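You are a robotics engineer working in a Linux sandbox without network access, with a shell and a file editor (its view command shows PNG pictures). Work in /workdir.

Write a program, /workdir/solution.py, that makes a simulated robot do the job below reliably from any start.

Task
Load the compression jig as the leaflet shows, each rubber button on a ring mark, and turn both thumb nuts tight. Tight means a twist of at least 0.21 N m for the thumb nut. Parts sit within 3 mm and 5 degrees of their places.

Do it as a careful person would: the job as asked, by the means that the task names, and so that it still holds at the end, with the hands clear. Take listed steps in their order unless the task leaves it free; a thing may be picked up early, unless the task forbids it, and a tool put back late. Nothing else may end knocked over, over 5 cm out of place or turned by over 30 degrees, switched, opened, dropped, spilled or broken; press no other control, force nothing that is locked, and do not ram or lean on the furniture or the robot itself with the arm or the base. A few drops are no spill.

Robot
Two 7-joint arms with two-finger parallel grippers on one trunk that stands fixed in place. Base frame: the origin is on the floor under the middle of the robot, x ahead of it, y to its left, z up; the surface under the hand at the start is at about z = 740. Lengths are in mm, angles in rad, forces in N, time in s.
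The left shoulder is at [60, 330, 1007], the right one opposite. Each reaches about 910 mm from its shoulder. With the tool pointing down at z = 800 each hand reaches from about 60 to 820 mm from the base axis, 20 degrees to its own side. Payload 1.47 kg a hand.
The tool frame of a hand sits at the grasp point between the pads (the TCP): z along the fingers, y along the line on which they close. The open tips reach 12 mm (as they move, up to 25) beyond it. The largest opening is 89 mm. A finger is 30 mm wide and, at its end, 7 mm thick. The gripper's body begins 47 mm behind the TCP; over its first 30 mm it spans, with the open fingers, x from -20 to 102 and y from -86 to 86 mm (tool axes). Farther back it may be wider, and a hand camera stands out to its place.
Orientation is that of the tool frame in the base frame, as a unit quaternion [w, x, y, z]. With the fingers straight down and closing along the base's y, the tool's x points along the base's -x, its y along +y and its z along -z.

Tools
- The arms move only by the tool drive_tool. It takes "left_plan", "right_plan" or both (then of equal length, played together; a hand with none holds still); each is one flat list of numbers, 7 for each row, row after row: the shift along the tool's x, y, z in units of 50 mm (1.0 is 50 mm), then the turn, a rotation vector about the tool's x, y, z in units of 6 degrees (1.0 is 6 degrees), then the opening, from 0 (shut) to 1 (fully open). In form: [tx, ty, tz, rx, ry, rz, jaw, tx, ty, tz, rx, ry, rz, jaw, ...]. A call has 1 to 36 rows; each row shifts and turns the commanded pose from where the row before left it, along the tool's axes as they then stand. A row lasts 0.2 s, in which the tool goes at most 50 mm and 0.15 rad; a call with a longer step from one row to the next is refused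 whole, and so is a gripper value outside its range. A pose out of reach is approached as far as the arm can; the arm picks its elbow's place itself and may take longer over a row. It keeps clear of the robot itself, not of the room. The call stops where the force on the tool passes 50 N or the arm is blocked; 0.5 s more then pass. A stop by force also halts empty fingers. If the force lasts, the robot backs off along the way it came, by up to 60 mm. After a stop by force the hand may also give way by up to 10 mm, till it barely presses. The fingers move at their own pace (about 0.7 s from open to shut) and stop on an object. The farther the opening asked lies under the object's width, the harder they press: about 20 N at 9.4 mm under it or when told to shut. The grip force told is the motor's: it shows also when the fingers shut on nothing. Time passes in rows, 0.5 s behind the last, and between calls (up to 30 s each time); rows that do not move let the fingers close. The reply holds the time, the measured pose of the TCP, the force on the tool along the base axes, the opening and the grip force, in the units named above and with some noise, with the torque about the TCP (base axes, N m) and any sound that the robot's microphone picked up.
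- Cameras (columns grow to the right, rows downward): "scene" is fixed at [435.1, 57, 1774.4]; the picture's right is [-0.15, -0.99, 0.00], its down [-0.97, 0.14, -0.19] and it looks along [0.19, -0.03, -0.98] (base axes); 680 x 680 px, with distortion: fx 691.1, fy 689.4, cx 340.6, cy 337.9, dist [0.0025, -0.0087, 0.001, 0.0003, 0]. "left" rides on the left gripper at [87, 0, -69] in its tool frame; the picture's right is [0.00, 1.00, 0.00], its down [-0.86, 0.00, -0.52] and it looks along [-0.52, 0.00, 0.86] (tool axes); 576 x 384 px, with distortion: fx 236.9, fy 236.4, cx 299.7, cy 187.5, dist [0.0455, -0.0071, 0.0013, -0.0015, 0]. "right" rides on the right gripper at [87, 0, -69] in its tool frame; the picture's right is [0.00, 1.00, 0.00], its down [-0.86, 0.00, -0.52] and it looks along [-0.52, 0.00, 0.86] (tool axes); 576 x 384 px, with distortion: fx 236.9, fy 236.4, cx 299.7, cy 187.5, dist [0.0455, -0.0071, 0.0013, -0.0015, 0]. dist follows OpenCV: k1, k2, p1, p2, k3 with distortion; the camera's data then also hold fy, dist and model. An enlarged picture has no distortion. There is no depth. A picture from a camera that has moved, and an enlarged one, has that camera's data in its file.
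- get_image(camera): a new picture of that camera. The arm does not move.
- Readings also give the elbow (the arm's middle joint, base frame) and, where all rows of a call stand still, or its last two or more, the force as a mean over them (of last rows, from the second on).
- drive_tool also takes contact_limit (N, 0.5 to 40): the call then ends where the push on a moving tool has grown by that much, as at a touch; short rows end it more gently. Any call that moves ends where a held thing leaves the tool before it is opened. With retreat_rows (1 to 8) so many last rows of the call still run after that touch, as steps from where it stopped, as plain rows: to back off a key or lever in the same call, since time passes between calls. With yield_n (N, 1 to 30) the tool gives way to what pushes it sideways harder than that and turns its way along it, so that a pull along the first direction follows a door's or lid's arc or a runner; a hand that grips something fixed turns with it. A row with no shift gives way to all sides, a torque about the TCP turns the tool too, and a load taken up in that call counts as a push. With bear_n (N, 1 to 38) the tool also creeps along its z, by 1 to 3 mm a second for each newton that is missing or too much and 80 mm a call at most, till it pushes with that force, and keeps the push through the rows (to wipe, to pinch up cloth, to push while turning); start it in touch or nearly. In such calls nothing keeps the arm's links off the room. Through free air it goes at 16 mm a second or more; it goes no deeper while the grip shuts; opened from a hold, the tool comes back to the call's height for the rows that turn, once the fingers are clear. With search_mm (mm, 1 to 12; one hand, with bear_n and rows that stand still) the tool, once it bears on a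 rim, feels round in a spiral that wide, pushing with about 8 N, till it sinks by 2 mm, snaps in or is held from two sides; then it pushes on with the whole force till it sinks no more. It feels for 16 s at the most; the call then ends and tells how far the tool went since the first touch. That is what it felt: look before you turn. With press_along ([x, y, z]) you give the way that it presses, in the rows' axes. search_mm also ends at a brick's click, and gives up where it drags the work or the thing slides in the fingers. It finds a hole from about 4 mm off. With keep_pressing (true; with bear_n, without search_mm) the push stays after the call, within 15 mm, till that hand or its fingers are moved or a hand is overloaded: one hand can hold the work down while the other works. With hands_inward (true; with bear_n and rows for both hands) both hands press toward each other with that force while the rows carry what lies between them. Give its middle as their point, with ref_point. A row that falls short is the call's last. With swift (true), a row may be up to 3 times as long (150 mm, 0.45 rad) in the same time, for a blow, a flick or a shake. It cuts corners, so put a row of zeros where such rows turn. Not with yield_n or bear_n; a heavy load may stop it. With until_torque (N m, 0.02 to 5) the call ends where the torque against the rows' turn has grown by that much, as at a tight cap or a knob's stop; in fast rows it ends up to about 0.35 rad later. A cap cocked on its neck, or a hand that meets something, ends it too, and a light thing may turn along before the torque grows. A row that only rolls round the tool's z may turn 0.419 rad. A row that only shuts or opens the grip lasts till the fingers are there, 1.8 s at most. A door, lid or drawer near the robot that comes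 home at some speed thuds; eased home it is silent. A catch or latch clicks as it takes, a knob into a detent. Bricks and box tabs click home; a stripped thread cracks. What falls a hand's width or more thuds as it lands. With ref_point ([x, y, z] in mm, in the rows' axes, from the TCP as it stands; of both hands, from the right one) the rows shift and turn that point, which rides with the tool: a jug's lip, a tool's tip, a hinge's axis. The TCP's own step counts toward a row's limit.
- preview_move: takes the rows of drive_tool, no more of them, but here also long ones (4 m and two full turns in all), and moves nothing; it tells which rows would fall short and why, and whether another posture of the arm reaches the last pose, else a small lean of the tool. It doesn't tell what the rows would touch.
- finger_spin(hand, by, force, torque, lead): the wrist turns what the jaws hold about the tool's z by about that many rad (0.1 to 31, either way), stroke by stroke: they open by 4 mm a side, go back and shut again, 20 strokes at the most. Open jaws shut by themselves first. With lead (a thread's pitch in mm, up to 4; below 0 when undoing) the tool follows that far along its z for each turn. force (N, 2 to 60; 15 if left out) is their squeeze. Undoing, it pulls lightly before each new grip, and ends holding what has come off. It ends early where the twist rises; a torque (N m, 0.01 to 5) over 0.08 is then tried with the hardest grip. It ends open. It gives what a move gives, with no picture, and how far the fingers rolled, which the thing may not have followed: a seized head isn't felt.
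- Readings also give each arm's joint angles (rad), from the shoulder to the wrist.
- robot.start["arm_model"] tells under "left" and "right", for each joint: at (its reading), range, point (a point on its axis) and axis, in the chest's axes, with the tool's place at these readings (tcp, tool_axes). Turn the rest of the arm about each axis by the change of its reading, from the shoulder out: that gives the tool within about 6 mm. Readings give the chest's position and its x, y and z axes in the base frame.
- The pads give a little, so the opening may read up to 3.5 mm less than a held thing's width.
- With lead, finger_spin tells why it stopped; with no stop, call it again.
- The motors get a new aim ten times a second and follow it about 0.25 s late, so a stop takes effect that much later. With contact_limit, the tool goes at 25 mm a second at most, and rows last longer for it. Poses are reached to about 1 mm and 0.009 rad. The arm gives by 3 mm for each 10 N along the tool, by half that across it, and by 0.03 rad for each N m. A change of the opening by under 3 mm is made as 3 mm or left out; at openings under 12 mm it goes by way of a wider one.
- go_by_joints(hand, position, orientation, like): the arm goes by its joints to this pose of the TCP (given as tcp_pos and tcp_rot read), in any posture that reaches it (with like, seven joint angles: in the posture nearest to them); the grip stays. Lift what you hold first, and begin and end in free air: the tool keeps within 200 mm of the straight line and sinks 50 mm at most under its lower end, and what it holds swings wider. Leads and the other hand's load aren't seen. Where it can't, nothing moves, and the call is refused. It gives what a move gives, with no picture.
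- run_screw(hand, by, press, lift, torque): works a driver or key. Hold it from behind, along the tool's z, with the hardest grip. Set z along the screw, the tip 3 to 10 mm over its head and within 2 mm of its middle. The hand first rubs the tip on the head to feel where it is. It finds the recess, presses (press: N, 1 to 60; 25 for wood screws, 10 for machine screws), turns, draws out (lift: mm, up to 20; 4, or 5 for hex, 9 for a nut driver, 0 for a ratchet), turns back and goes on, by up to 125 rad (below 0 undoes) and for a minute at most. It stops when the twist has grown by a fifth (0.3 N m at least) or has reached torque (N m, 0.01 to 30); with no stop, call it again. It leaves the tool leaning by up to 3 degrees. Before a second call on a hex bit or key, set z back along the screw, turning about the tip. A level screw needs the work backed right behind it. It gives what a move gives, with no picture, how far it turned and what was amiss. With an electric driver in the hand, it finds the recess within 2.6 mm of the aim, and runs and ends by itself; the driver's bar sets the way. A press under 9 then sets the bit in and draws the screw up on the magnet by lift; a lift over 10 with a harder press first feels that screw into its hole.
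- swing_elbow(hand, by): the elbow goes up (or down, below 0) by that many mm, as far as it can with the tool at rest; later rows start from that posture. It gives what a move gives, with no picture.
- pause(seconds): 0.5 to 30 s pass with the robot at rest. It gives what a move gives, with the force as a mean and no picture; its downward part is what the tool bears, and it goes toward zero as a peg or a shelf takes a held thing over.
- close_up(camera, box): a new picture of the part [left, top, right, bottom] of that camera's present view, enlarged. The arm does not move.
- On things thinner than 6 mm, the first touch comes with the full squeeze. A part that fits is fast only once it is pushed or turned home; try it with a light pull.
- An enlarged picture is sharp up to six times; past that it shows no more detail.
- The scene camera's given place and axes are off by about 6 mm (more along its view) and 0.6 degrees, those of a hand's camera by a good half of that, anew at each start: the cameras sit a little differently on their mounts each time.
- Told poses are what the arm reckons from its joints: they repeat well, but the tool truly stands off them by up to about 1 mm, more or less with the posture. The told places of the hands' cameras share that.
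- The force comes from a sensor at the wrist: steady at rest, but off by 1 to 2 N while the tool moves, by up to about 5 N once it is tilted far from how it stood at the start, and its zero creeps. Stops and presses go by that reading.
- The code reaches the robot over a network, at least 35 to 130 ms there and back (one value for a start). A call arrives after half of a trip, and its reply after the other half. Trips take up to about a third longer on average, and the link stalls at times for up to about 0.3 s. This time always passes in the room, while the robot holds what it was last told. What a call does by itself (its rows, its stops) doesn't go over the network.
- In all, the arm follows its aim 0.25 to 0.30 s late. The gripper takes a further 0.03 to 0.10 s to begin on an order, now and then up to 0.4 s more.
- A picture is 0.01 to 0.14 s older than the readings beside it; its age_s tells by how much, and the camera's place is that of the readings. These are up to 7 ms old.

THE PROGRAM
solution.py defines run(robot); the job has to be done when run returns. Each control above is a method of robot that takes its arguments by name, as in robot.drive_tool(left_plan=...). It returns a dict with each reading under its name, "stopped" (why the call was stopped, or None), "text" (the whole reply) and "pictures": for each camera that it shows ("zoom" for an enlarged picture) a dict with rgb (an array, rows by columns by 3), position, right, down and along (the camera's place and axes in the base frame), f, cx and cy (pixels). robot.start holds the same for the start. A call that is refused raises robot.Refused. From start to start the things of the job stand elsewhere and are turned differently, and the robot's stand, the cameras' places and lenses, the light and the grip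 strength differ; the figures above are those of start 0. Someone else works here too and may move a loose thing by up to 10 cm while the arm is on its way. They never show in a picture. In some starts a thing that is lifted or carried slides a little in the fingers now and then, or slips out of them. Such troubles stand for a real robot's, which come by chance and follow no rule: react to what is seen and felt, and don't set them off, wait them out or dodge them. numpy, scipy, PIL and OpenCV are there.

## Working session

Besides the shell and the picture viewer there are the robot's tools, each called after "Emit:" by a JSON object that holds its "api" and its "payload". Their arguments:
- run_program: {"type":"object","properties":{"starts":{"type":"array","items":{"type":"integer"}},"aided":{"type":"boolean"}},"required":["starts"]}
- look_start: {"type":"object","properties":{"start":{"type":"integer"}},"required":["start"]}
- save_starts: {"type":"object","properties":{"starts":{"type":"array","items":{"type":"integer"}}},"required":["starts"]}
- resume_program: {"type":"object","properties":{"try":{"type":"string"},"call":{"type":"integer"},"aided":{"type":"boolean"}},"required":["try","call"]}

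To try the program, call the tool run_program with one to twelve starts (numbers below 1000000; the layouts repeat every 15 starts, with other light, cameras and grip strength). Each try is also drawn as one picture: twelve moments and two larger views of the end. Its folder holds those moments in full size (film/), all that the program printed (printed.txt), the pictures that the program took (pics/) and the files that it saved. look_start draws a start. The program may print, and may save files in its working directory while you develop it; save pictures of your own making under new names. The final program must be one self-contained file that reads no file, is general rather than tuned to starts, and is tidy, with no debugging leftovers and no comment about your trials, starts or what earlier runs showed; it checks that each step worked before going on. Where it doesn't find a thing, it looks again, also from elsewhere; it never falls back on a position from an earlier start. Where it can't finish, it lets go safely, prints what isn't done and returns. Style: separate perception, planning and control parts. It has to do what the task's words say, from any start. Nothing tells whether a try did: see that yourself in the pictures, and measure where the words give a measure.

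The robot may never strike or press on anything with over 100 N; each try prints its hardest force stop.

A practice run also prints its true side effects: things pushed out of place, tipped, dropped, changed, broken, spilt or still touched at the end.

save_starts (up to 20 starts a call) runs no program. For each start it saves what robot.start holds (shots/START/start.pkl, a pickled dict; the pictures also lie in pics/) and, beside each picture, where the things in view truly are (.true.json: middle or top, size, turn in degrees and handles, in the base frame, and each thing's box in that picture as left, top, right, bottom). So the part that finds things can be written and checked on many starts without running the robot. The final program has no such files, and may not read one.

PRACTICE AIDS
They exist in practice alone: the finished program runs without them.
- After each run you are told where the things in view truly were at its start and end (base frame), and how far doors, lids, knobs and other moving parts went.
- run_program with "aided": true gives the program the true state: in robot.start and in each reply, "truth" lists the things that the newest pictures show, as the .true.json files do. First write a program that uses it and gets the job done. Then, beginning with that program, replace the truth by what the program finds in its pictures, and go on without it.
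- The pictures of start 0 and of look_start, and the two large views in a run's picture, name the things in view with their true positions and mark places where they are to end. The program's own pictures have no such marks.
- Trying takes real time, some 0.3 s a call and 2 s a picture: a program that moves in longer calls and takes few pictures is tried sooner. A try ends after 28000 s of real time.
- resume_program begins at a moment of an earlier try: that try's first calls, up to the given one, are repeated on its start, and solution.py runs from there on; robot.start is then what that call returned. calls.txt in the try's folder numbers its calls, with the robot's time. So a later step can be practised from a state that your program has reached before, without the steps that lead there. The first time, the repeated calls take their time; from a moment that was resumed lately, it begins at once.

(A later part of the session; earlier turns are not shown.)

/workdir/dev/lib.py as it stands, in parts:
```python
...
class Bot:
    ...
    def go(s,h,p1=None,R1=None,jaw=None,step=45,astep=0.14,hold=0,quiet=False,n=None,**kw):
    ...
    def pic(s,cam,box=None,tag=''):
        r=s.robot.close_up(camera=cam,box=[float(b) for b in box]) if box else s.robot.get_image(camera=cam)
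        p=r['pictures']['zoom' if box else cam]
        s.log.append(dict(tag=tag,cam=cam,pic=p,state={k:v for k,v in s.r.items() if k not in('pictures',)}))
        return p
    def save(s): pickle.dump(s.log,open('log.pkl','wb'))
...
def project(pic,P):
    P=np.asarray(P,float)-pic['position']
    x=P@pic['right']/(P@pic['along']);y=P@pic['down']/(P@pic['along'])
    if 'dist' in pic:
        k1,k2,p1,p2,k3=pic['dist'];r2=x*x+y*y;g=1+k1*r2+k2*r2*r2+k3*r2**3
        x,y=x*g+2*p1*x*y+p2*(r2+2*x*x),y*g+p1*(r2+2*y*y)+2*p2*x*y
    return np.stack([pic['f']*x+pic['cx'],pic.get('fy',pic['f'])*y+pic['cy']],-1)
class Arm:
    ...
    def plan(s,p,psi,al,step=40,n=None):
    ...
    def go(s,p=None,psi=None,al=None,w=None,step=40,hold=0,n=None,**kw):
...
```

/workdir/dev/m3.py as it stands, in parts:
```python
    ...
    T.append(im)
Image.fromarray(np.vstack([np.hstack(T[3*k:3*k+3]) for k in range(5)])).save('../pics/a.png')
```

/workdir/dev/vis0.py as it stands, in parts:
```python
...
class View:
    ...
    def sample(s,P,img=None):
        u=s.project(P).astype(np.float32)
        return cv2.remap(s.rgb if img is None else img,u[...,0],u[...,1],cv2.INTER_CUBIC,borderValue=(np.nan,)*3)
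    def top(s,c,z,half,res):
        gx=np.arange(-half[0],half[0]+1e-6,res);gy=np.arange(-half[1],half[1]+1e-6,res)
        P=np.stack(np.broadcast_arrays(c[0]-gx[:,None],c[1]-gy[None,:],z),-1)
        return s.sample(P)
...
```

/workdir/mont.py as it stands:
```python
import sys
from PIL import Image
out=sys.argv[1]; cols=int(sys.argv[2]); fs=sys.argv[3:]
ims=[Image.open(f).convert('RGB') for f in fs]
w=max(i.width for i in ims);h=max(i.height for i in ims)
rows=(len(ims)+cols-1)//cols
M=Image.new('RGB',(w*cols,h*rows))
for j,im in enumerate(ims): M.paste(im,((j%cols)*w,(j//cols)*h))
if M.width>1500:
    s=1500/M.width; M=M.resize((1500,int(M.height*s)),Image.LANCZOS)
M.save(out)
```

View /workdir/pics/a.png

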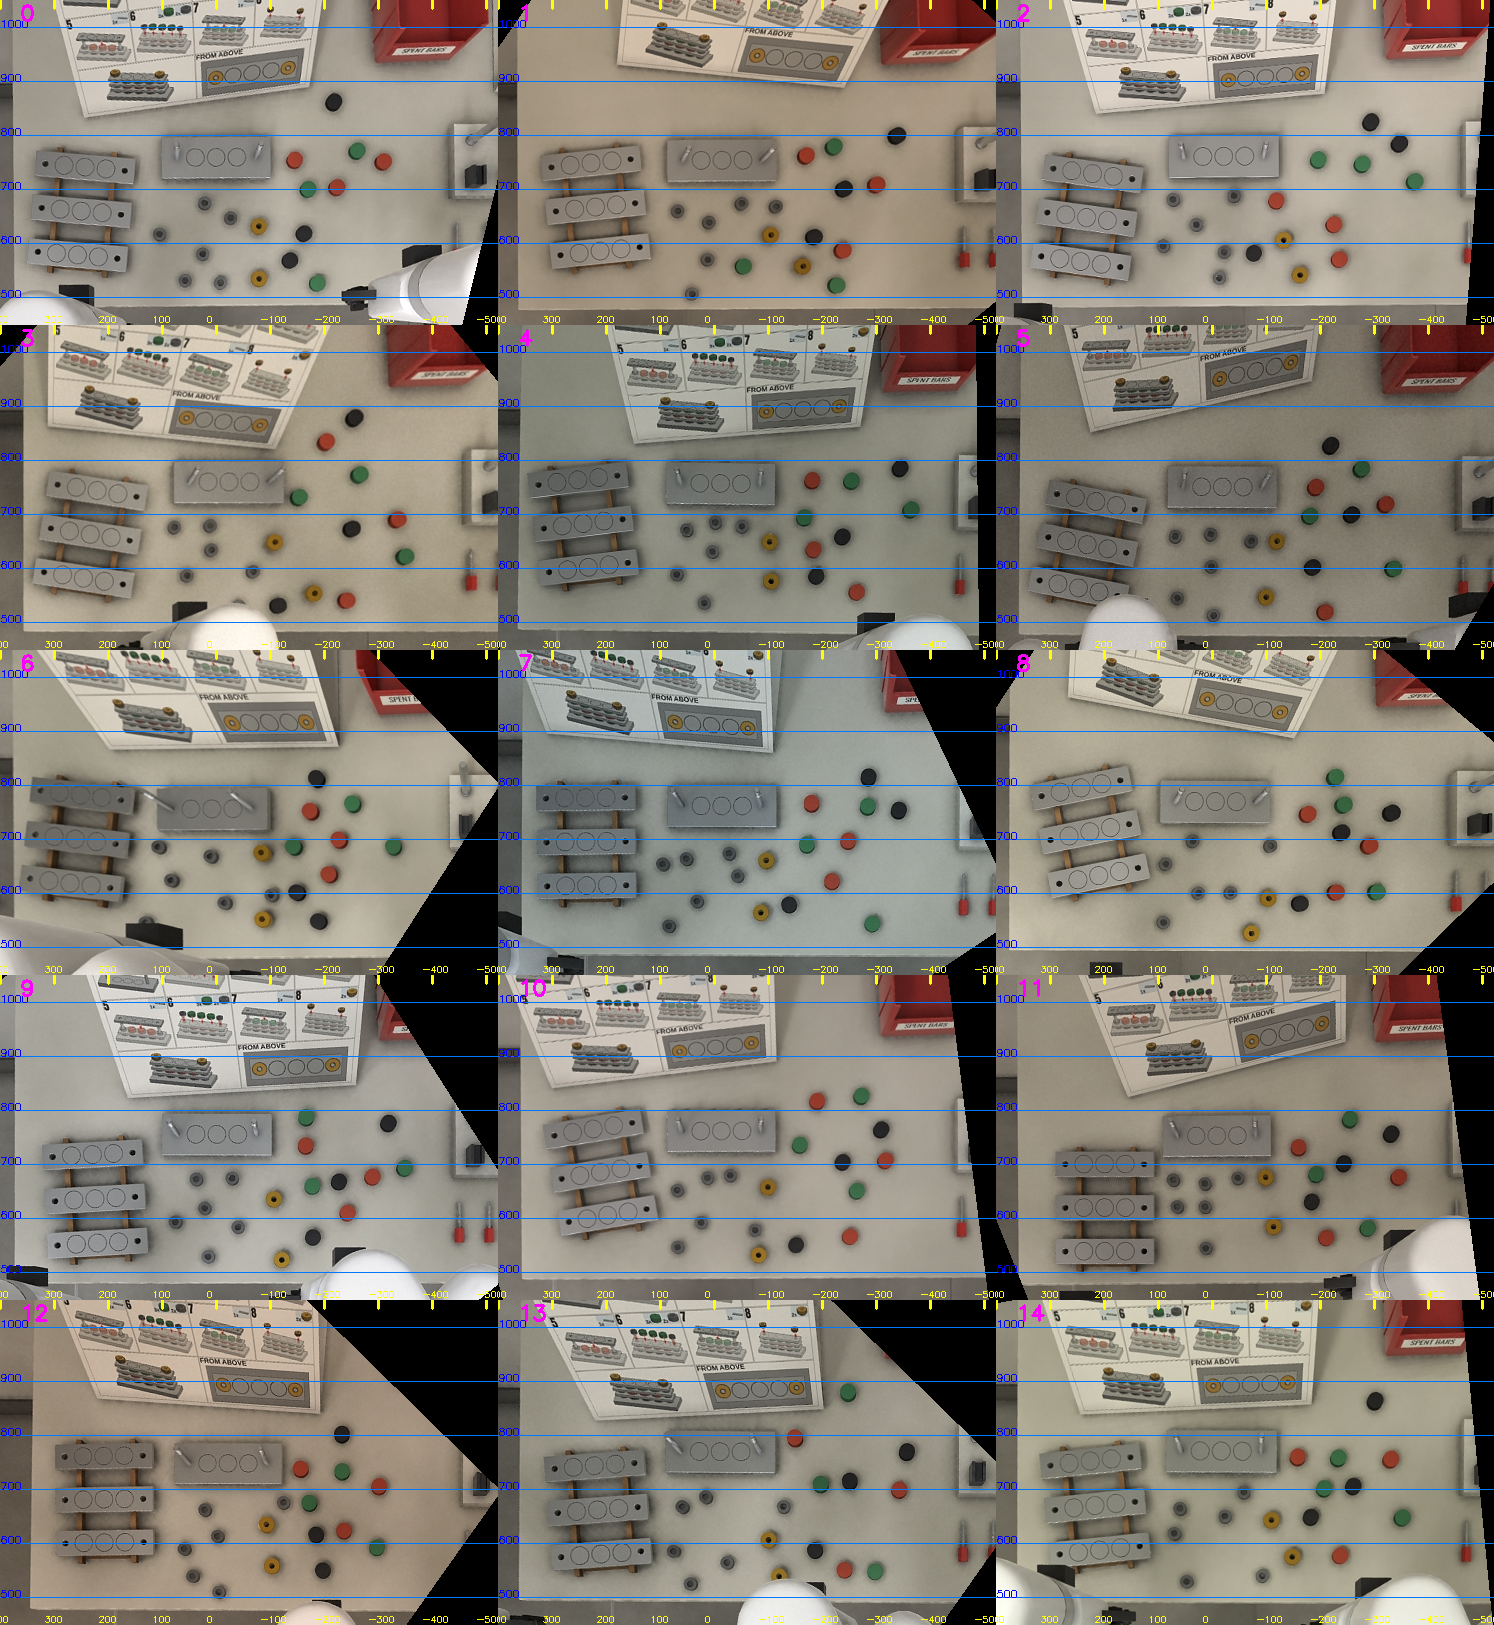

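Emit:
{"api": "run_program", "payload": {"starts": [4], "aided": true}}

```text
start 4: the program crashed; ended at 7 s after 5 calls; force stops 0; side effects: none; picture: runs/006_start4/film.png
truly, at the start (base frame, mm): jig base middle [758.0, -15.0, 785.0], turned -90.0 degrees; rubber button middle [592.0, -194.0, 746.0], turned -93.0 degrees; rubber button middle [665.0, -241.0, 746.0], turned -90.0 degrees; rubber button middle [794.0, -347.0, 746.0], turned -121.0 degrees; spacer ring middle [674.0, 47.0, 745.0], turned -84.0 degrees; spacer ring middle [592.0, 64.0, 745.0], turned -87.0 degrees; steel plate middle [600.0, 223.0, 758.0], turned -82.0 degrees; rubber button middle [641.0, -188.0, 746.0], turned -103.0 degrees; rubber button middle [563.0, -269.0, 746.0], turned -125.0 degrees; rubber button middle [769.0, -184.0, 746.0], turned -80.0 degrees; spacer ring middle [540.0, 13.0, 745.0], turned -80.0 degrees; spacer ring middle [635.0, -1.0, 745.0], turned -88.0 degrees; steel plate middle [679.0, 233.0, 758.0], turned -82.0 degrees; rubber button middle [717.0, -368.0, 746.0], turned -109.0 degrees; rubber button middle [700.0, -170.0, 746.0], turned -97.0 degrees; rubber button middle [769.0, -257.0, 746.0], turned -108.0 degrees
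truly, at the end (base frame, mm): jig base middle [758.0, -15.0, 785.0], turned -90.0 degrees; rubber button middle [592.0, -194.0, 746.0], turned -93.0 degrees; rubber button middle [665.0, -241.0, 746.0], turned -90.0 degrees; rubber button middle [794.0, -347.0, 746.0], turned -121.0 degrees; spacer ring middle [674.0, 47.0, 745.0], turned -84.0 degrees; spacer ring middle [592.0, 64.0, 745.0], turned -87.0 degrees; steel plate middle [600.0, 223.0, 758.0], turned -82.0 degrees; rubber button middle [641.0, -188.0, 746.0], turned -103.0 degrees; rubber button middle [563.0, -269.0, 746.0], turned -125.0 degrees; rubber button middle [769.0, -184.0, 746.0], turned -80.0 degrees; spacer ring middle [540.0, 13.0, 745.0], turned -80.0 degrees; spacer ring middle [635.0, -1.0, 745.0], turned -88.0 degrees; steel plate middle [679.0, 233.0, 758.0], turned -82.0 degrees; rubber button middle [717.0, -368.0, 746.0], turned -109.0 degrees; rubber button middle [700.0, -170.0, 746.0], turned -97.0 degrees; rubber button middle [769.0, -257.0, 746.0], turned -108.0 degrees
 r 1.8 [ 520. -150.  900.] 180 0 err [ 0.2 -0.4  0. ] [-4.  6. -2.] F [0.2, -0.2, -0.2] T [0.02, 0.02, -0.01] w 34.9 0.0 j4,7 2.037 -3.033 
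 l 3.4 [ 430.  200. 1000.] -180 0 err [ 0.6  1.1 -0.5] [-0.  2. -0.] F [0.4, 0.4, -0.1] T [-0.06, 0.06, 0.0] w 88.8 0.1 j4,7 2.229 -2.635 
 l 6.4 [520. 200. 930.] -270 -50 err [-32.3  -1.1  25.1] [303.  88. 557.] F [-0.2, 0.3, -0.1] T [-0.02, -0.03, 0.0] w 88.8 0.1 j4,7 2.409 -3.058 {'left hand out of reach, approached as fa': 'row 10 (row 10: joint 2, 7 at its end (1 is at the shoulder); short by 8.0 mm and 0.122 rad)'}
Traceback (most recent call last):
  File "solution.py", line 88, in run
    f=b.log[-1]['pic'];u=project(f,[500,-150,980]);b.pic('left',[u[0]-135,u[1]-90,u[0]+135,u[1]+90],'side')
                                                   ~~~~~^^^^^^^^^^^^^^^^^^^^^^^^^^^^^^^^^^^^^^^^^^^^^^^^^^^
  File "solution.py", line 41, in pic
    r=s.robot.close_up(camera=cam,box=[float(b) for b in box]) if box else s.robot.get_image(camera=cam)
      ~~~~~~~~~~~~~~~~^^^^^^^^^^^^^^^^^^^^^^^^^^^^^^^^^^^^^^^^
Refused: 409.39738692553937 is not a number from 0 to 384
```

```bash
cd /workdir/dev; cat > e3.py <<'EOF'
def run(robot):
    b=Bot(robot); R=Arm(b,'right'); L=Arm(b,'left')
    R.go([560,-150,900],0,0,w=35)
    L.go([500,250,1000],-90,0)
    L.go([560,200,950],-90,0)
    L.go([560,170,930],-90,45,hold=1)
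    L.go([560,170,900],-90,70,hold=1)
    b.pic('left',tag='side')
    f=b.log[-1]['pic'];u=project(f,[570,-150,980]);print(u);u=np.clip(u,[135,90],[441,294]);b.pic('left',[u[0]-135,u[1]-90,u[0]+135,u[1]+90],'side')
    R.go([560,-150,900],-90,0,w=35,hold=1)
    b.pic('left',[u[0]-135,u[1]-90,u[0]+135,u[1]+90],'front')
    R.go([560,-150,900],-90,0,w=60,hold=4)
    b.pic('left',[u[0]-135,u[1]-90,u[0]+135,u[1]+90],'front')
    b.save()
EOF
cat lib.py e3.py > ../solution.py
```

```text
(no output)
```

Emit:
{"api": "run_program", "payload": {"starts": [4], "aided": true}}

```text
start 4: the program ran to its end; ended at 19 s after 11 calls; force stops 0; side effects: none; picture: runs/007_start4/film.png
truly, at the start (base frame, mm): jig base middle [758.0, -15.0, 785.0], turned -90.0 degrees; rubber button middle [592.0, -194.0, 746.0], turned -93.0 degrees; rubber button middle [665.0, -241.0, 746.0], turned -90.0 degrees; rubber button middle [794.0, -347.0, 746.0], turned -121.0 degrees; spacer ring middle [674.0, 47.0, 745.0], turned -84.0 degrees; spacer ring middle [592.0, 64.0, 745.0], turned -87.0 degrees; steel plate middle [600.0, 223.0, 758.0], turned -82.0 degrees; rubber button middle [641.0, -188.0, 746.0], turned -103.0 degrees; rubber button middle [563.0, -269.0, 746.0], turned -125.0 degrees; rubber button middle [769.0, -184.0, 746.0], turned -80.0 degrees; spacer ring middle [540.0, 13.0, 745.0], turned -80.0 degrees; spacer ring middle [635.0, -1.0, 745.0], turned -88.0 degrees; steel plate middle [679.0, 233.0, 758.0], turned -82.0 degrees; rubber button middle [717.0, -368.0, 746.0], turned -109.0 degrees; rubber button middle [700.0, -170.0, 746.0], turned -97.0 degrees; rubber button middle [769.0, -257.0, 746.0], turned -108.0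 degrees
truly, at the end (base frame, mm): jig base middle [758.0, -15.0, 785.0], turned -90.0 degrees; rubber button middle [592.0, -194.0, 746.0], turned -93.0 degrees; rubber button middle [665.0, -241.0, 746.0], turned -90.0 degrees; rubber button middle [794.0, -347.0, 746.0], turned -121.0 degrees; spacer ring middle [674.0, 47.0, 745.0], turned -84.0 degrees; spacer ring middle [592.0, 64.0, 745.0], turned -87.0 degrees; steel plate middle [600.0, 223.0, 758.0], turned -82.0 degrees; rubber button middle [641.0, -188.0, 746.0], turned -103.0 degrees; rubber button middle [563.0, -269.0, 746.0], turned -125.0 degrees; rubber button middle [769.0, -184.0, 746.0], turned -80.0 degrees; spacer ring middle [540.0, 13.0, 745.0], turned -80.0 degrees; spacer ring middle [635.0, -1.0, 745.0], turned -88.0 degrees; steel plate middle [679.0, 233.0, 758.0], turned -82.0 degrees; rubber button middle [717.0, -368.0, 746.0], turned -109.0 degrees; rubber button middle [700.0, -170.0, 746.0], turned -97.0 degrees; rubber button middle [769.0, -257.0, 746.0], turned -108.0 degrees
 r 5.4 [ 560. -150.  900.] 0 0 err [ 0.7  0.1 -0.1] [-2.  4.  4.] F [0.3, -0.1, 0.0] T [0.0, 0.03, 0.01] w 34.9 0.0 j4,7 1.88 0.089 
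 l 8.4 [ 500.  250. 1000.] -90 0 err [0.4 0.8 0.3] [3. 0. 1.] F [0.8, 0.3, 0.3] T [-0.04, 0.1, 0.0] w 88.8 0.1 j4,7 2.049 -1.342 
 l 9.7 [560. 200. 950.] -90 0 err [ 0.4  0.2 -0.2] [-1.  1. -0.] F [0.7, 0.3, 0.0] T [-0.05, 0.09, 0.0] w 88.8 0.1 j4,7 1.88 -1.389 
 l 11.7 [560. 170. 930.] -90 45 err [-0.1  0.7  0.3] [ 2.  1. -5.] F [0.9, 0.5, -0.1] T [-0.05, 0.1, -0.08] w 88.8 0.0 j4,7 2.002 -2.107 
 l 13.3 [560. 170. 900.] -90 70 err [0.1 0.3 0.5] [ 2. -5. -2.] F [0.6, 0.4, -0.5] T [-0.05, 0.05, -0.06] w 88.8 0.0 j4,7 1.988 -2.459 
[288.01 -78.12]
 r 16.7 [ 560. -150.  900.] -90 0 err [0.1 0.5 0.8] [ 3. -3.  1.] F [0.0, -0.1, -0.3] T [0.02, 0.0, 0.0] w 34.9 0.0 j4,7 1.869 1.506 
 r 18.6 [ 560. -150.  900.] -90 0 err [0.1 0.5 0.8] [ 4. -4.  3.] F [0.2, -0.1, -0.3] T [0.02, 0.03, 0.0] w 60.1 0.1 j4,7 1.869 1.504
```

```bash
cd /workdir/dev; cat > m4.py <<'EOF'
from vis0 import *
from PIL import Image
L=pickle.load(open('../runs/007_start4/log.pkl','rb'))
T=[]
for l in L[1:]:
    v=View(l['pic'],np.array([0,0,-2.5,0,0,0]));p=np.array(l['state']['right_tcp_pos'])
    P=np.stack(np.broadcast_arrays(p[0]+np.arange(-100,150.01,.5)[None,:],p[1],p[2]+np.arange(230,-40.01,-.5)[:,None]),-1)
    im=(255*(np.nan_to_num(v.sample(P)).clip(0,255)/255)**.6).astype(np.uint8).copy()
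    for t in range(-100,151,20): cv2.line(im,((t+100)*2,0),((t+100)*2,600),(255,0,0),1);cv2.putText(im,str(t),((t+100)*2,535),0,.35,(255,255,0))
    for t in range(-40,231,20): cv2.line(im,(0,(230-t)*2),(600,(230-t)*2),(255,0,0),1);cv2.putText(im,str(t),(0,(230-t)*2),0,.35,(255,255,0))
    T.append(im);print(v.p,p)
Image.fromarray(np.hstack(T)).save('../pics/a.png')
EOF
python3 m4.py
```

```text
[ 560.101  207.561 1007.653] [ 559.8 -149.2  900.3]
[ 560.002  207.46  1007.754] [ 560.1 -149.5  900.8]
[ 560.002  207.46  1007.754] [ 560.1 -149.5  900.8]
```

View /workdir/pics/a.png

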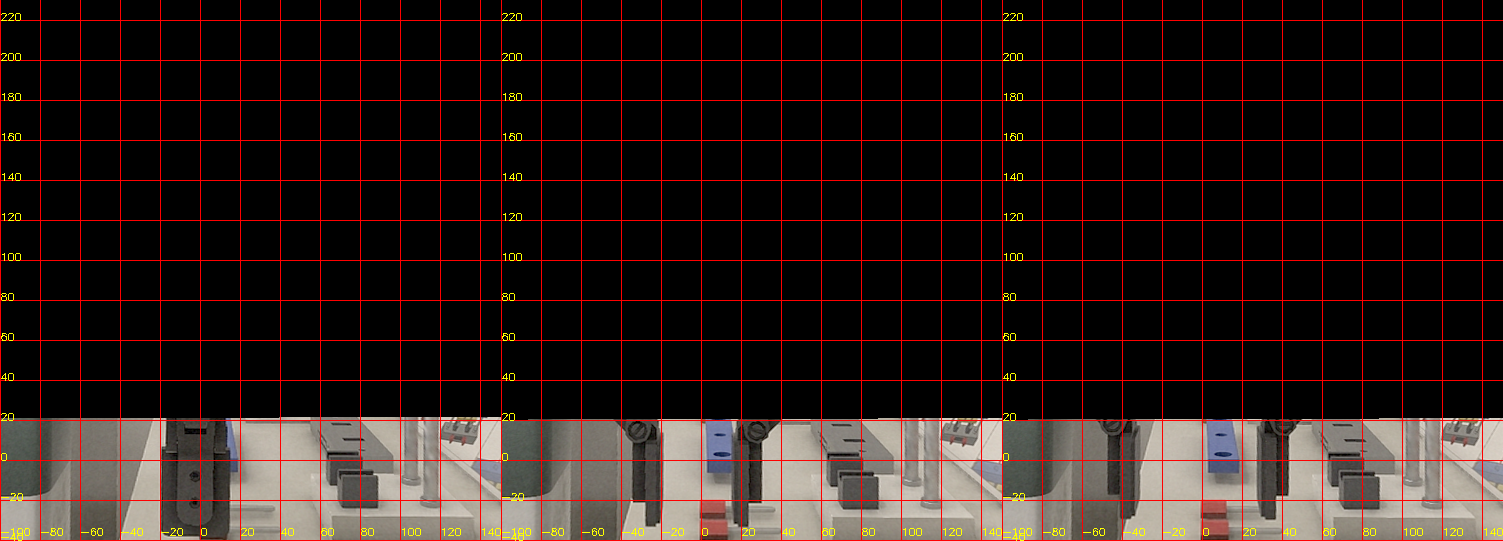

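```bash
cd /workdir/dev; cat > e3.py <<'EOF'
def run(robot):
    b=Bot(robot); R=Arm(b,'right'); L=Arm(b,'left')
    R.go([560,-170,880],0,0,w=35)
    L.go([560,200,1000],90,0)
    L.go([560,130,930],90,-45,hold=1)
    b.pic('left',tag='side')
    f=b.log[-1]['pic'];u=project(f,[570,-170,960]);print(u);u=np.clip(u,[135,90],[441,294]);b.pic('left',[u[0]-135,u[1]-90,u[0]+135,u[1]+90],'side')
    R.go([560,-170,880],-90,0,w=35,hold=1)
    b.pic('left',[u[0]-135,u[1]-90,u[0]+135,u[1]+90],'front')
    R.go([560,-170,880],-90,0,w=60,hold=4)
    b.pic('left',[u[0]-135,u[1]-90,u[0]+135,u[1]+90],'front')
    b.save()
EOF
cat lib.py e3.py > ../solution.py
```

```text
(no output)
```

Emit:
{"api": "run_program", "payload": {"starts": [4], "aided": true}}

```text
start 4: the program ran to its end; ended at 21 s after 9 calls; force stops 0; side effects: none; picture: runs/008_start4/film.png
truly, at the start (base frame, mm): jig base middle [758.0, -15.0, 785.0], turned -90.0 degrees; rubber button middle [592.0, -194.0, 746.0], turned -93.0 degrees; rubber button middle [665.0, -241.0, 746.0], turned -90.0 degrees; rubber button middle [794.0, -347.0, 746.0], turned -121.0 degrees; spacer ring middle [674.0, 47.0, 745.0], turned -84.0 degrees; spacer ring middle [592.0, 64.0, 745.0], turned -87.0 degrees; steel plate middle [600.0, 223.0, 758.0], turned -82.0 degrees; rubber button middle [641.0, -188.0, 746.0], turned -103.0 degrees; rubber button middle [563.0, -269.0, 746.0], turned -125.0 degrees; rubber button middle [769.0, -184.0, 746.0], turned -80.0 degrees; spacer ring middle [540.0, 13.0, 745.0], turned -80.0 degrees; spacer ring middle [635.0, -1.0, 745.0], turned -88.0 degrees; steel plate middle [679.0, 233.0, 758.0], turned -82.0 degrees; rubber button middle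 [717.0, -368.0, 746.0], turned -109.0 degrees; rubber button middle [700.0, -170.0, 746.0], turned -97.0 degrees; rubber button middle [769.0, -257.0, 746.0], turned -108.0 degrees
truly, at the end (base frame, mm): jig base middle [758.0, -15.0, 785.0], turned -90.0 degrees; rubber button middle [592.0, -194.0, 746.0], turned -93.0 degrees; rubber button middle [665.0, -241.0, 746.0], turned -90.0 degrees; rubber button middle [794.0, -347.0, 746.0], turned -121.0 degrees; spacer ring middle [674.0, 47.0, 745.0], turned -84.0 degrees; spacer ring middle [592.0, 64.0, 745.0], turned -87.0 degrees; steel plate middle [600.0, 223.0, 758.0], turned -82.0 degrees; rubber button middle [641.0, -188.0, 746.0], turned -103.0 degrees; rubber button middle [563.0, -269.0, 746.0], turned -125.0 degrees; rubber button middle [769.0, -184.0, 746.0], turned -80.0 degrees; spacer ring middle [540.0, 13.0, 745.0], turned -80.0 degrees; spacer ring middle [635.0, -1.0, 745.0], turned -88.0 degrees; steel plate middle [679.0, 233.0, 758.0], turned -82.0 degrees; rubber button middle [717.0, -368.0, 746.0], turned -109.0 degrees; rubber button middle [700.0, -170.0, 746.0], turned -97.0 degrees; rubber button middle [769.0, -257.0, 746.0], turned -108.0 degrees
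 r 5.4 [ 560. -170.  880.] 0 0 err [ 0.8 -0.5 -0.9] [-4. -4. -2.] F [0.2, -0.1, 0.1] T [0.02, 0.01, 0.0] w 34.9 0.0 j4,7 1.939 0.042 
 l 13.2 [ 560.  200. 1000.] 90 0 err [ 0.7  1.  -0.6] [4. 1. 3.] F [0.5, 0.3, 0.0] T [-0.04, 0.07, 0.01] w 88.8 0.1 j4,7 1.777 1.799 
 l 15.3 [560. 130. 930.] 90 -45 err [ 0.2  0.5 -1.2] [-3.  0. -3.] F [0.9, 0.0, -0.7] T [-0.06, 0.1, -0.08] w 88.8 0.1 j4,7 2.004 1.082 
[306.64 273.16]
 r 18.6 [ 560. -170.  880.] -90 0 err [-0.1 -0.3 -0.5] [-1. -4.  3.] F [0.1, -0.1, -0.3] T [0.01, 0.01, 0.0] w 34.9 0.1 j4,7 1.92 1.44 
 r 20.7 [ 560. -170.  880.] -90 0 err [ 0.  -0.3 -0.5] [-1. -4.  3.] F [0.1, 0.0, -0.3] T [0.0, 0.03, 0.01] w 60.1 0.1 j4,7 1.92 1.438
```

```bash
cd /workdir/dev; sed -i 's/007_/008_/' m4.py; python3 m4.py
```

```text
[560.614 243.829 916.793] [ 560.3 -170.4  879.2]
[560.614 243.828 916.994] [ 559.9 -170.3  879.5]
[560.614 243.828 916.994] [ 560.  -170.3  879.5]
```

View /workdir/pics/a.png

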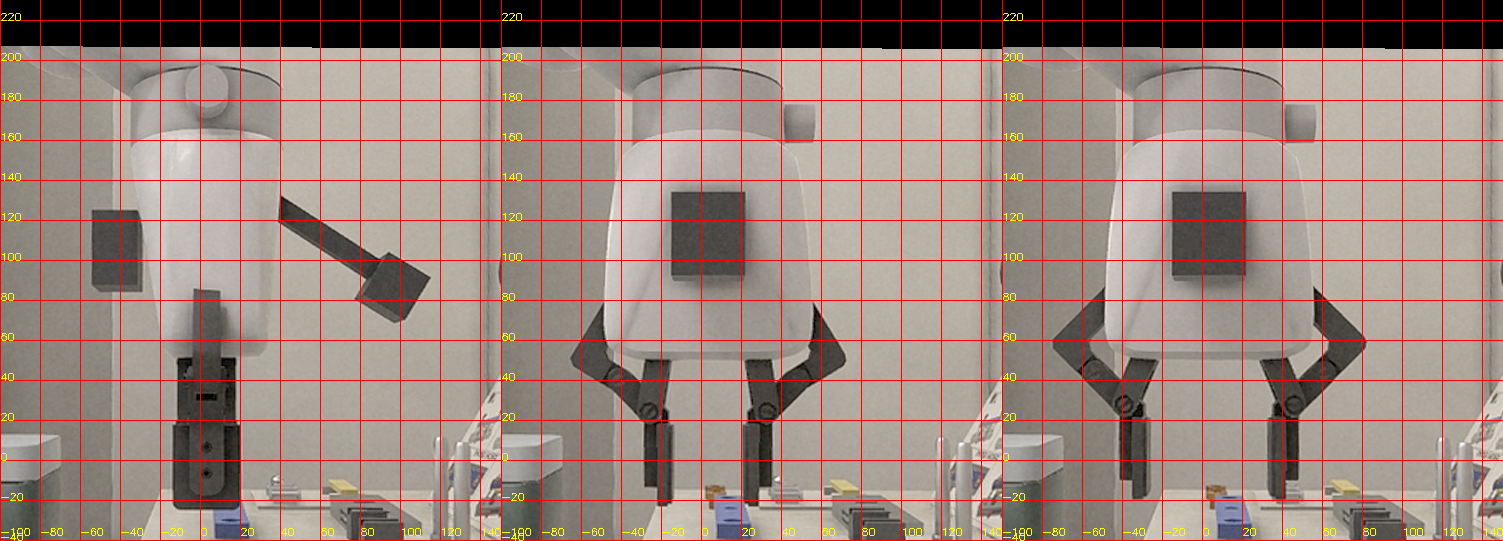

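```bash
cd /workdir/dev; cat > e4.py <<'EOF'
def run(robot):
    b=Bot(robot); R=Arm(b,'right'); L=Arm(b,'left')
    if b.r['right_joint angles'][6]>0: R.psi=-180
    a=R.plan([330,-430,930],np.sign(R.psi)*90,0,n=14);c=L.plan([330,430,930],-90,0,n=14)
    b.r=robot.drive_tool(left_plan=c,right_plan=a)
    print(b.r['right_joint angles'],b.r['left_joint angles'],[k for k in b.r if 'reach' in k])
    f=b.pic('scene')
    for cy in(-220,140):
        u=project(f,[[x,cy+y,740] for x in(490,900) for y in(-205,205)])
        lo=u.min(0).clip(0,680);hi=u.max(0).clip(0,680)
        b.pic('scene',[*lo,*hi])
    b.save()
EOF
cat lib.py e4.py > ../solution.py
```

```text
(no output)
```

Emit:
{"api": "run_program", "payload": {"starts": [0,3,6,7], "aided": true}}

```text
start 0: the program ran to its end; ended at 4 s after 4 calls; force stops 0; side effects: none; picture: runs/009_start0/film.png
truly, at the start (base frame, mm): jig base middle [758.0, -15.0, 785.0], turned -90.0 degrees; rubber button middle [619.0, -177.0, 746.0], turned -78.0 degrees; rubber button middle [570.0, -150.0, 746.0], turned -88.0 degrees; rubber button middle [862.0, -235.0, 746.0], turned -67.0 degrees; spacer ring middle [534.0, 43.0, 745.0], turned -93.0 degrees; spacer ring middle [620.0, 90.0, 745.0], turned -91.0 degrees; steel plate middle [581.0, 238.0, 758.0], turned -95.0 degrees; rubber button middle [704.0, -238.0, 746.0], turned -66.0 degrees; rubber button middle [750.0, -325.0, 746.0], turned -79.0 degrees; rubber button middle [755.0, -161.0, 746.0], turned -61.0 degrees; spacer ring middle [529.0, -21.0, 745.0], turned -92.0 degrees; spacer ring middle [583.0, 11.0, 745.0], turned -108.0 degrees; steel plate middle [660.0, 230.0, 758.0], turned -95.0 degrees; rubber button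 middle [526.0, -200.0, 746.0], turned -74.0 degrees; rubber button middle [701.0, -185.0, 746.0], turned -96.0 degrees; rubber button middle [771.0, -277.0, 746.0], turned -91.0 degrees
truly, at the end (base frame, mm): jig base middle [758.0, -15.0, 785.0], turned -90.0 degrees; rubber button middle [619.0, -177.0, 746.0], turned -78.0 degrees; rubber button middle [570.0, -150.0, 746.0], turned -88.0 degrees; rubber button middle [862.0, -235.0, 746.0], turned -67.0 degrees; spacer ring middle [534.0, 43.0, 745.0], turned -93.0 degrees; spacer ring middle [620.0, 90.0, 745.0], turned -91.0 degrees; steel plate middle [581.0, 238.0, 758.0], turned -95.0 degrees; rubber button middle [704.0, -238.0, 746.0], turned -66.0 degrees; rubber button middle [750.0, -325.0, 746.0], turned -79.0 degrees; rubber button middle [755.0, -161.0, 746.0], turned -61.0 degrees; spacer ring middle [529.0, -21.0, 745.0], turned -92.0 degrees; spacer ring middle [583.0, 11.0, 745.0], turned -108.0 degrees; steel plate middle [660.0, 230.0, 758.0], turned -95.0 degrees; rubber button middle [526.0, -200.0, 746.0], turned -74.0 degrees; rubber button middle [701.0, -185.0, 746.0], turned -96.0 degrees; rubber button middle [771.0, -277.0, 746.0], turned -91.0 degrees
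[0.621, -0.93, -0.838, 2.644, -0.667, 1.295, -1.328] [0.063, -0.66, -0.389, 2.688, -0.262, 1.091, -1.698] []

start 3: the program ran to its end; ended at 4 s after 4 calls; force stops 0; side effects: none; picture: runs/009_start3/film.png
truly, at the start (base frame, mm): jig base middle [758.0, -15.0, 785.0], turned -90.0 degrees; rubber button middle [534.0, -107.0, 746.0], turned -76.0 degrees; rubber button middle [675.0, -242.0, 746.0], turned -65.0 degrees; rubber button middle [878.0, -248.0, 746.0], turned -86.0 degrees; spacer ring middle [678.0, 82.0, 745.0], turned -101.0 degrees; spacer ring middle [681.0, 16.0, 745.0], turned -86.0 degrees; steel plate middle [583.0, 249.0, 758.0], turned -99.0 degrees; rubber button middle [543.0, -233.0, 746.0], turned -92.0 degrees; rubber button middle [692.0, -326.0, 746.0], turned -88.0 degrees; rubber button middle [834.0, -196.0, 746.0], turned -76.0 degrees; spacer ring middle [589.0, 59.0, 745.0], turned -113.0 degrees; spacer ring middle [636.0, 14.0, 745.0], turned -112.0 degrees; steel plate middle [662.0, 237.0, 758.0], turned -99.0 degrees; rubber button middle [624.0, -340.0, 746.0], turned -110.0 degrees; rubber button middle [732.0, -146.0, 746.0], turned -94.0 degrees; rubber button middle [774.0, -257.0, 746.0], turned -95.0 degrees
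truly, at the end (base frame, mm): jig base middle [758.0, -15.0, 785.0], turned -90.0 degrees; rubber button middle [534.0, -107.0, 746.0], turned -76.0 degrees; rubber button middle [675.0, -242.0, 746.0], turned -65.0 degrees; rubber button middle [878.0, -248.0, 746.0], turned -86.0 degrees; spacer ring middle [678.0, 82.0, 745.0], turned -101.0 degrees; spacer ring middle [681.0, 16.0, 745.0], turned -86.0 degrees; steel plate middle [583.0, 249.0, 758.0], turned -99.0 degrees; rubber button middle [543.0, -233.0, 746.0], turned -92.0 degrees; rubber button middle [692.0, -326.0, 746.0], turned -88.0 degrees; rubber button middle [834.0, -196.0, 746.0], turned -76.0 degrees; spacer ring middle [589.0, 59.0, 745.0], turned -113.0 degrees; spacer ring middle [636.0, 14.0, 745.0], turned -112.0 degrees; steel plate middle [662.0, 237.0, 758.0], turned -99.0 degrees; rubber button middle [624.0, -340.0, 746.0], turned -110.0 degrees; rubber button middle [732.0, -146.0, 746.0], turned -94.0 degrees; rubber button middle [774.0, -257.0, 746.0], turned -95.0 degrees
[0.377, -0.773, -0.656, 2.67, -0.48, 1.171, -1.499] [0.098, -0.674, -0.419, 2.69, -0.286, 1.093, -1.672] []

start 6: the program ran to its end; ended at 4 s after 4 calls; force stops 0; side effects: none; picture: runs/009_start6/film.png
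truly, at the start (base frame, mm): jig base middle [758.0, -15.0, 785.0], turned -90.0 degrees; rubber button middle [606.0, -165.0, 746.0], turned -103.0 degrees; rubber button middle [553.0, -204.0, 746.0], turned -90.0 degrees; rubber button middle [816.0, -202.0, 746.0], turned -91.0 degrees; spacer ring middle [553.0, 113.0, 745.0], turned -65.0 degrees; spacer ring middle [674.0, -7.0, 745.0], turned -97.0 degrees; steel plate middle [623.0, 236.0, 758.0], turned -97.0 degrees; rubber button middle [639.0, -224.0, 746.0], turned -85.0 degrees; rubber button middle [703.0, -243.0, 746.0], turned -89.0 degrees; rubber button middle [755.0, -191.0, 746.0], turned -92.0 degrees; spacer ring middle [631.0, 65.0, 745.0], turned -106.0 degrees; spacer ring middle [692.0, 88.0, 745.0], turned -92.0 degrees; steel plate middle [702.0, 226.0, 758.0], turned -97.0 degrees; rubber button middle [689.0, -342.0, 746.0], turned -90.0 degrees; rubber button middle [691.0, -159.0, 746.0], turned -91.0 degrees; rubber button middle [769.0, -268.0, 746.0], turned -98.0 degrees
truly, at the end (base frame, mm): jig base middle [758.0, -15.0, 785.0], turned -90.0 degrees; rubber button middle [606.0, -165.0, 746.0], turned -103.0 degrees; rubber button middle [553.0, -204.0, 746.0], turned -90.0 degrees; rubber button middle [816.0, -202.0, 746.0], turned -91.0 degrees; spacer ring middle [553.0, 113.0, 745.0], turned -65.0 degrees; spacer ring middle [674.0, -7.0, 745.0], turned -97.0 degrees; steel plate middle [623.0, 236.0, 758.0], turned -97.0 degrees; rubber button middle [639.0, -224.0, 746.0], turned -85.0 degrees; rubber button middle [703.0, -243.0, 746.0], turned -89.0 degrees; rubber button middle [755.0, -191.0, 746.0], turned -92.0 degrees; spacer ring middle [631.0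, 65.0, 745.0], turned -106.0 degrees; spacer ring middle [692.0, 88.0, 745.0], turned -92.0 degrees; steel plate middle [702.0, 226.0, 758.0], turned -97.0 degrees; rubber button middle [689.0, -342.0, 746.0], turned -90.0 degrees; rubber button middle [691.0, -159.0, 746.0], turned -91.0 degrees; rubber button middle [769.0, -268.0, 746.0], turned -98.0 degrees
[0.553, -0.876, -0.792, 2.651, -0.607, 1.253, -1.384] [0.211, -0.7, -0.517, 2.676, -0.358, 1.124, -1.606] []

start 7: the program ran to its end; ended at 4 s after 4 calls; force stops 0; side effects: none; picture: runs/009_start7/film.png
truly, at the start (base frame, mm): jig base middle [758.0, -15.0, 785.0], turned -90.0 degrees; rubber button middle [579.0, -139.0, 746.0], turned -91.0 degrees; rubber button middle [815.0, -284.0, 746.0], turned -100.0 degrees; rubber button middle [754.0, -340.0, 746.0], turned -73.0 degrees; spacer ring middle [539.0, 83.0, 745.0], turned -53.0 degrees; spacer ring middle [674.0, -28.0, 745.0], turned -101.0 degrees; steel plate middle [610.0, 229.0, 758.0], turned -89.0 degrees; rubber button middle [623.0, -217.0, 746.0], turned -69.0 degrees; rubber button middle [697.0, -247.0, 746.0], turned -117.0 degrees; rubber button middle [766.0, -179.0, 746.0], turned -93.0 degrees; spacer ring middle [585.0, 31.0, 745.0], turned -53.0 degrees; spacer ring middle [664.0, 51.0, 745.0], turned -90.0 degrees; steel plate middle [690.0, 231.0, 758.0], turned -89.0 degrees; rubber button middle [545.0, -292.0, 746.0], turned -64.0 degrees; rubber button middle [690.0, -171.0, 746.0], turned -97.0 degrees; rubber button middle [761.0, -283.0, 746.0], turned -65.0 degrees
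truly, at the end (base frame, mm): jig base middle [758.0, -15.0, 785.0], turned -90.0 degrees; rubber button middle [579.0, -139.0, 746.0], turned -91.0 degrees; rubber button middle [815.0, -284.0, 746.0], turned -100.0 degrees; rubber button middle [754.0, -340.0, 746.0], turned -73.0 degrees; spacer ring middle [539.0, 83.0, 745.0], turned -53.0 degrees; spacer ring middle [674.0, -28.0, 745.0], turned -101.0 degrees; steel plate middle [610.0, 229.0, 758.0], turned -89.0 degrees; rubber button middle [623.0, -217.0, 746.0], turned -69.0 degrees; rubber button middle [697.0, -247.0, 746.0], turned -117.0 degrees; rubber button middle [766.0, -179.0, 746.0], turned -93.0 degrees; spacer ring middle [585.0, 31.0, 745.0], turned -53.0 degrees; spacer ring middle [664.0, 51.0, 745.0], turned -90.0 degrees; steel plate middle [690.0, 231.0, 758.0], turned -89.0 degrees; rubber button middle [545.0, -292.0, 746.0], turned -64.0 degrees; rubber button middle [690.0, -171.0, 746.0], turned -97.0 degrees; rubber button middle [761.0, -283.0, 746.0], turned -65.0 degrees
[-0.288, -0.616, -0.061, 2.695, -0.04, 1.058, 1.253] [0.058, -0.656, -0.386, 2.683, -0.257, 1.094, -1.702] []
```

Emit:
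{"api": "save_starts", "payload": {"starts": [1000,1001,1002,1003,1004,1005,1006,1007,1008,1009,1010,1011,1012,1013,1014,2015,2016,2017,2018,2019]}}

```text
shots/1000: start.pkl, pics/000_scene.true.json, pics/000_right.true.json, pics/000_left.true.json
shots/1001: start.pkl, pics/000_scene.true.json, pics/000_right.true.json, pics/000_left.true.json
shots/1002: start.pkl, pics/000_scene.true.json, pics/000_right.true.json, pics/000_left.true.json
shots/1003: start.pkl, pics/000_scene.true.json, pics/000_right.true.json, pics/000_left.true.json
shots/1004: start.pkl, pics/000_scene.true.json, pics/000_right.true.json, pics/000_left.true.json
shots/1005: start.pkl, pics/000_scene.true.json, pics/000_right.true.json, pics/000_left.true.json
shots/1006: start.pkl, pics/000_scene.true.json, pics/000_right.true.json, pics/000_left.true.json
shots/1007: start.pkl, pics/000_scene.true.json, pics/000_right.true.json, pics/000_left.true.json
shots/1008: start.pkl, pics/000_scene.true.json, pics/000_right.true.json, pics/000_left.true.json
shots/1009: start.pkl, pics/000_scene.true.json, pics/000_right.true.json, pics/000_left.true.json
shots/1010: start.pkl, pics/000_scene.true.json, pics/000_right.true.json, pics/000_left.true.json
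shots/1011: start.pkl, pics/000_scene.true.json, pics/000_right.true.json, pics/000_left.true.json
shots/1012: start.pkl, pics/000_scene.true.json, pics/000_right.true.json, pics/000_left.true.json
shots/1013: start.pkl, pics/000_scene.true.json, pics/000_right.true.json, pics/000_left.true.json
shots/1014: start.pkl, pics/000_scene.true.json, pics/000_right.true.json, pics/000_left.true.json
shots/2015: start.pkl, pics/000_scene.true.json, pics/000_right.true.json, pics/000_left.true.json
shots/2016: start.pkl, pics/000_scene.true.json, pics/000_right.true.json, pics/000_left.true.json
shots/2017: start.pkl, pics/000_scene.true.json, pics/000_right.true.json, pics/000_left.true.json
shots/2018: start.pkl, pics/000_scene.true.json, pics/000_right.true.json, pics/000_left.true.json
shots/2019: start.pkl, pics/000_scene.true.json, pics/000_right.true.json, pics/000_left.true.json
```

```bash
cd /workdir; ls runs; python3 mont.py pics/a.png 4 $(for r in runs/009* runs/01[0-2]*; do ls $r/pics/002_scene.png; done) $(for r in runs/009* runs/01[0-2]*; do ls $r/pics/003_zoom.png; done) $(for r in runs/009* runs/01[0-2]*; do ls $r/pics/004_zoom.png; done)
```

```text
002_start4
003_start4
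004_start4
005_start4
006_start4
007_start4
008_start4
009_start0
009_start3
009_start6
009_start7ls: cannot access 'runs/01[0-2]*/pics/002_scene.png': No such file or directory
ls: cannot access 'runs/01[0-2]*/pics/003_zoom.png': No such file or directory
ls: cannot access 'runs/01[0-2]*/pics/004_zoom.png': No such file or directory
```

View /workdir/pics/a.png

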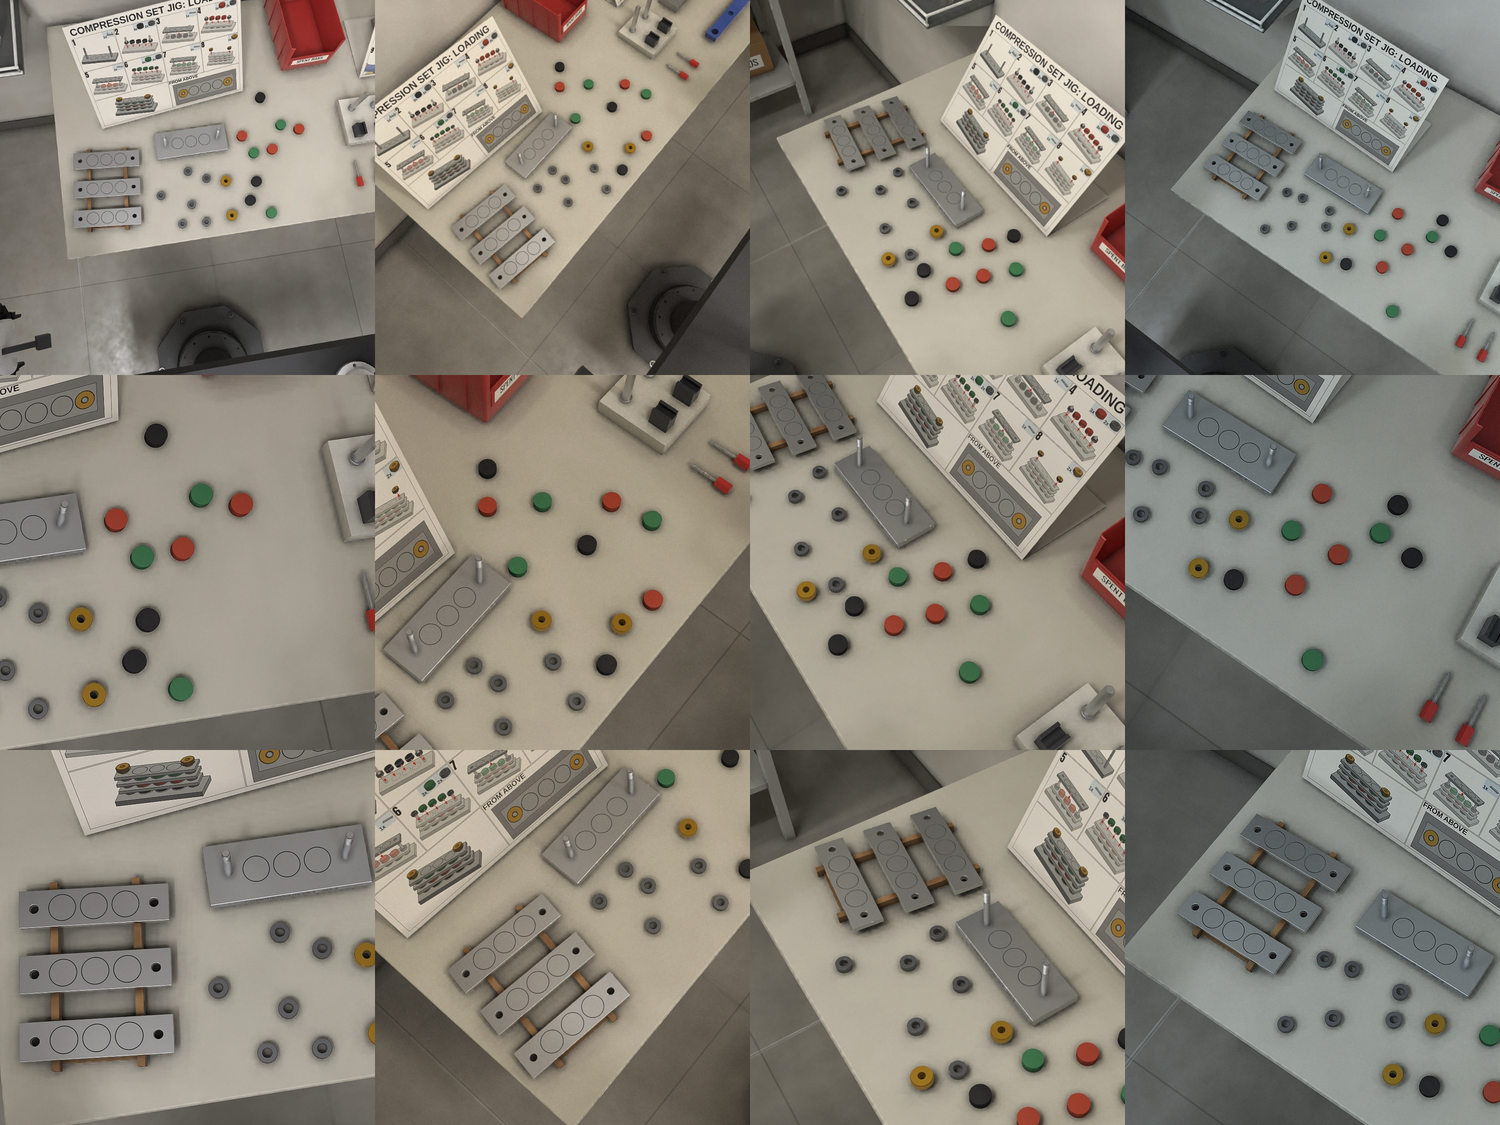

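```bash
cd /workdir; python3 - <<'EOF'
import sys;sys.path.insert(0,'dev')
from vis0 import *
from PIL import Image
T=[]
for i in list(range(1000,1015))+list(range(2015,2020)):
    d=pickle.load(open(f'shots/{i}/start.pkl','rb'));v=View(d['pictures']['scene'])
    T.append(np.nan_to_num(v.top((1080,0),740,(260,330),2.2)).clip(0,255).astype(np.uint8))
Image.fromarray(np.vstack([np.hstack(T[5*k:5*k+5]) for k in range(4)])).save('pics/a.png')
import json
for i in list(range(1000,1015)):
    t=json.load(open(f'shots/{i}/pics/000_scene.true.json'))['things'];print(i,t[0]['centre'],t[0]['yaw'],t[1]['centre'],end=' | ')
EOF
```

```text
1000 [758.0, -15.0, 785.0] -90.0 [548.0, -152.0, 746.0] | 1001 [758.0, -15.0, 785.0] -90.0 [636.0, -190.0, 746.0] | 1002 [758.0, -15.0, 785.0] -90.0 [561.0, -192.0, 746.0] | 1003 [758.0, -15.0, 785.0] -90.0 [581.0, -188.0, 746.0] | 1004 [758.0, -15.0, 785.0] -90.0 [642.0, -178.0, 746.0] | 1005 [758.0, -15.0, 785.0] -90.0 [619.0, -176.0, 746.0] | 1006 [758.0, -15.0, 785.0] -90.0 [619.0, -185.0, 746.0] | 1007 [758.0, -15.0, 785.0] -90.0 [583.0, -69.0, 746.0] | 1008 [758.0, -15.0, 785.0] -90.0 [534.0, -107.0, 746.0] | 1009 [758.0, -15.0, 785.0] -90.0 [592.0, -194.0, 746.0] | 1010 [758.0, -15.0, 785.0] -90.0 [613.0, -183.0, 746.0] | 1011 [758.0, -15.0, 785.0] -90.0 [606.0, -165.0, 746.0] | 1012 [758.0, -15.0, 785.0] -90.0 [579.0, -139.0, 746.0] | 1013 [758.0, -15.0, 785.0] -90.0 [575.0, -173.0, 746.0] | 1014 [758.0, -15.0, 785.0] -90.0 [571.0, -190.0, 746.0] | 
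```

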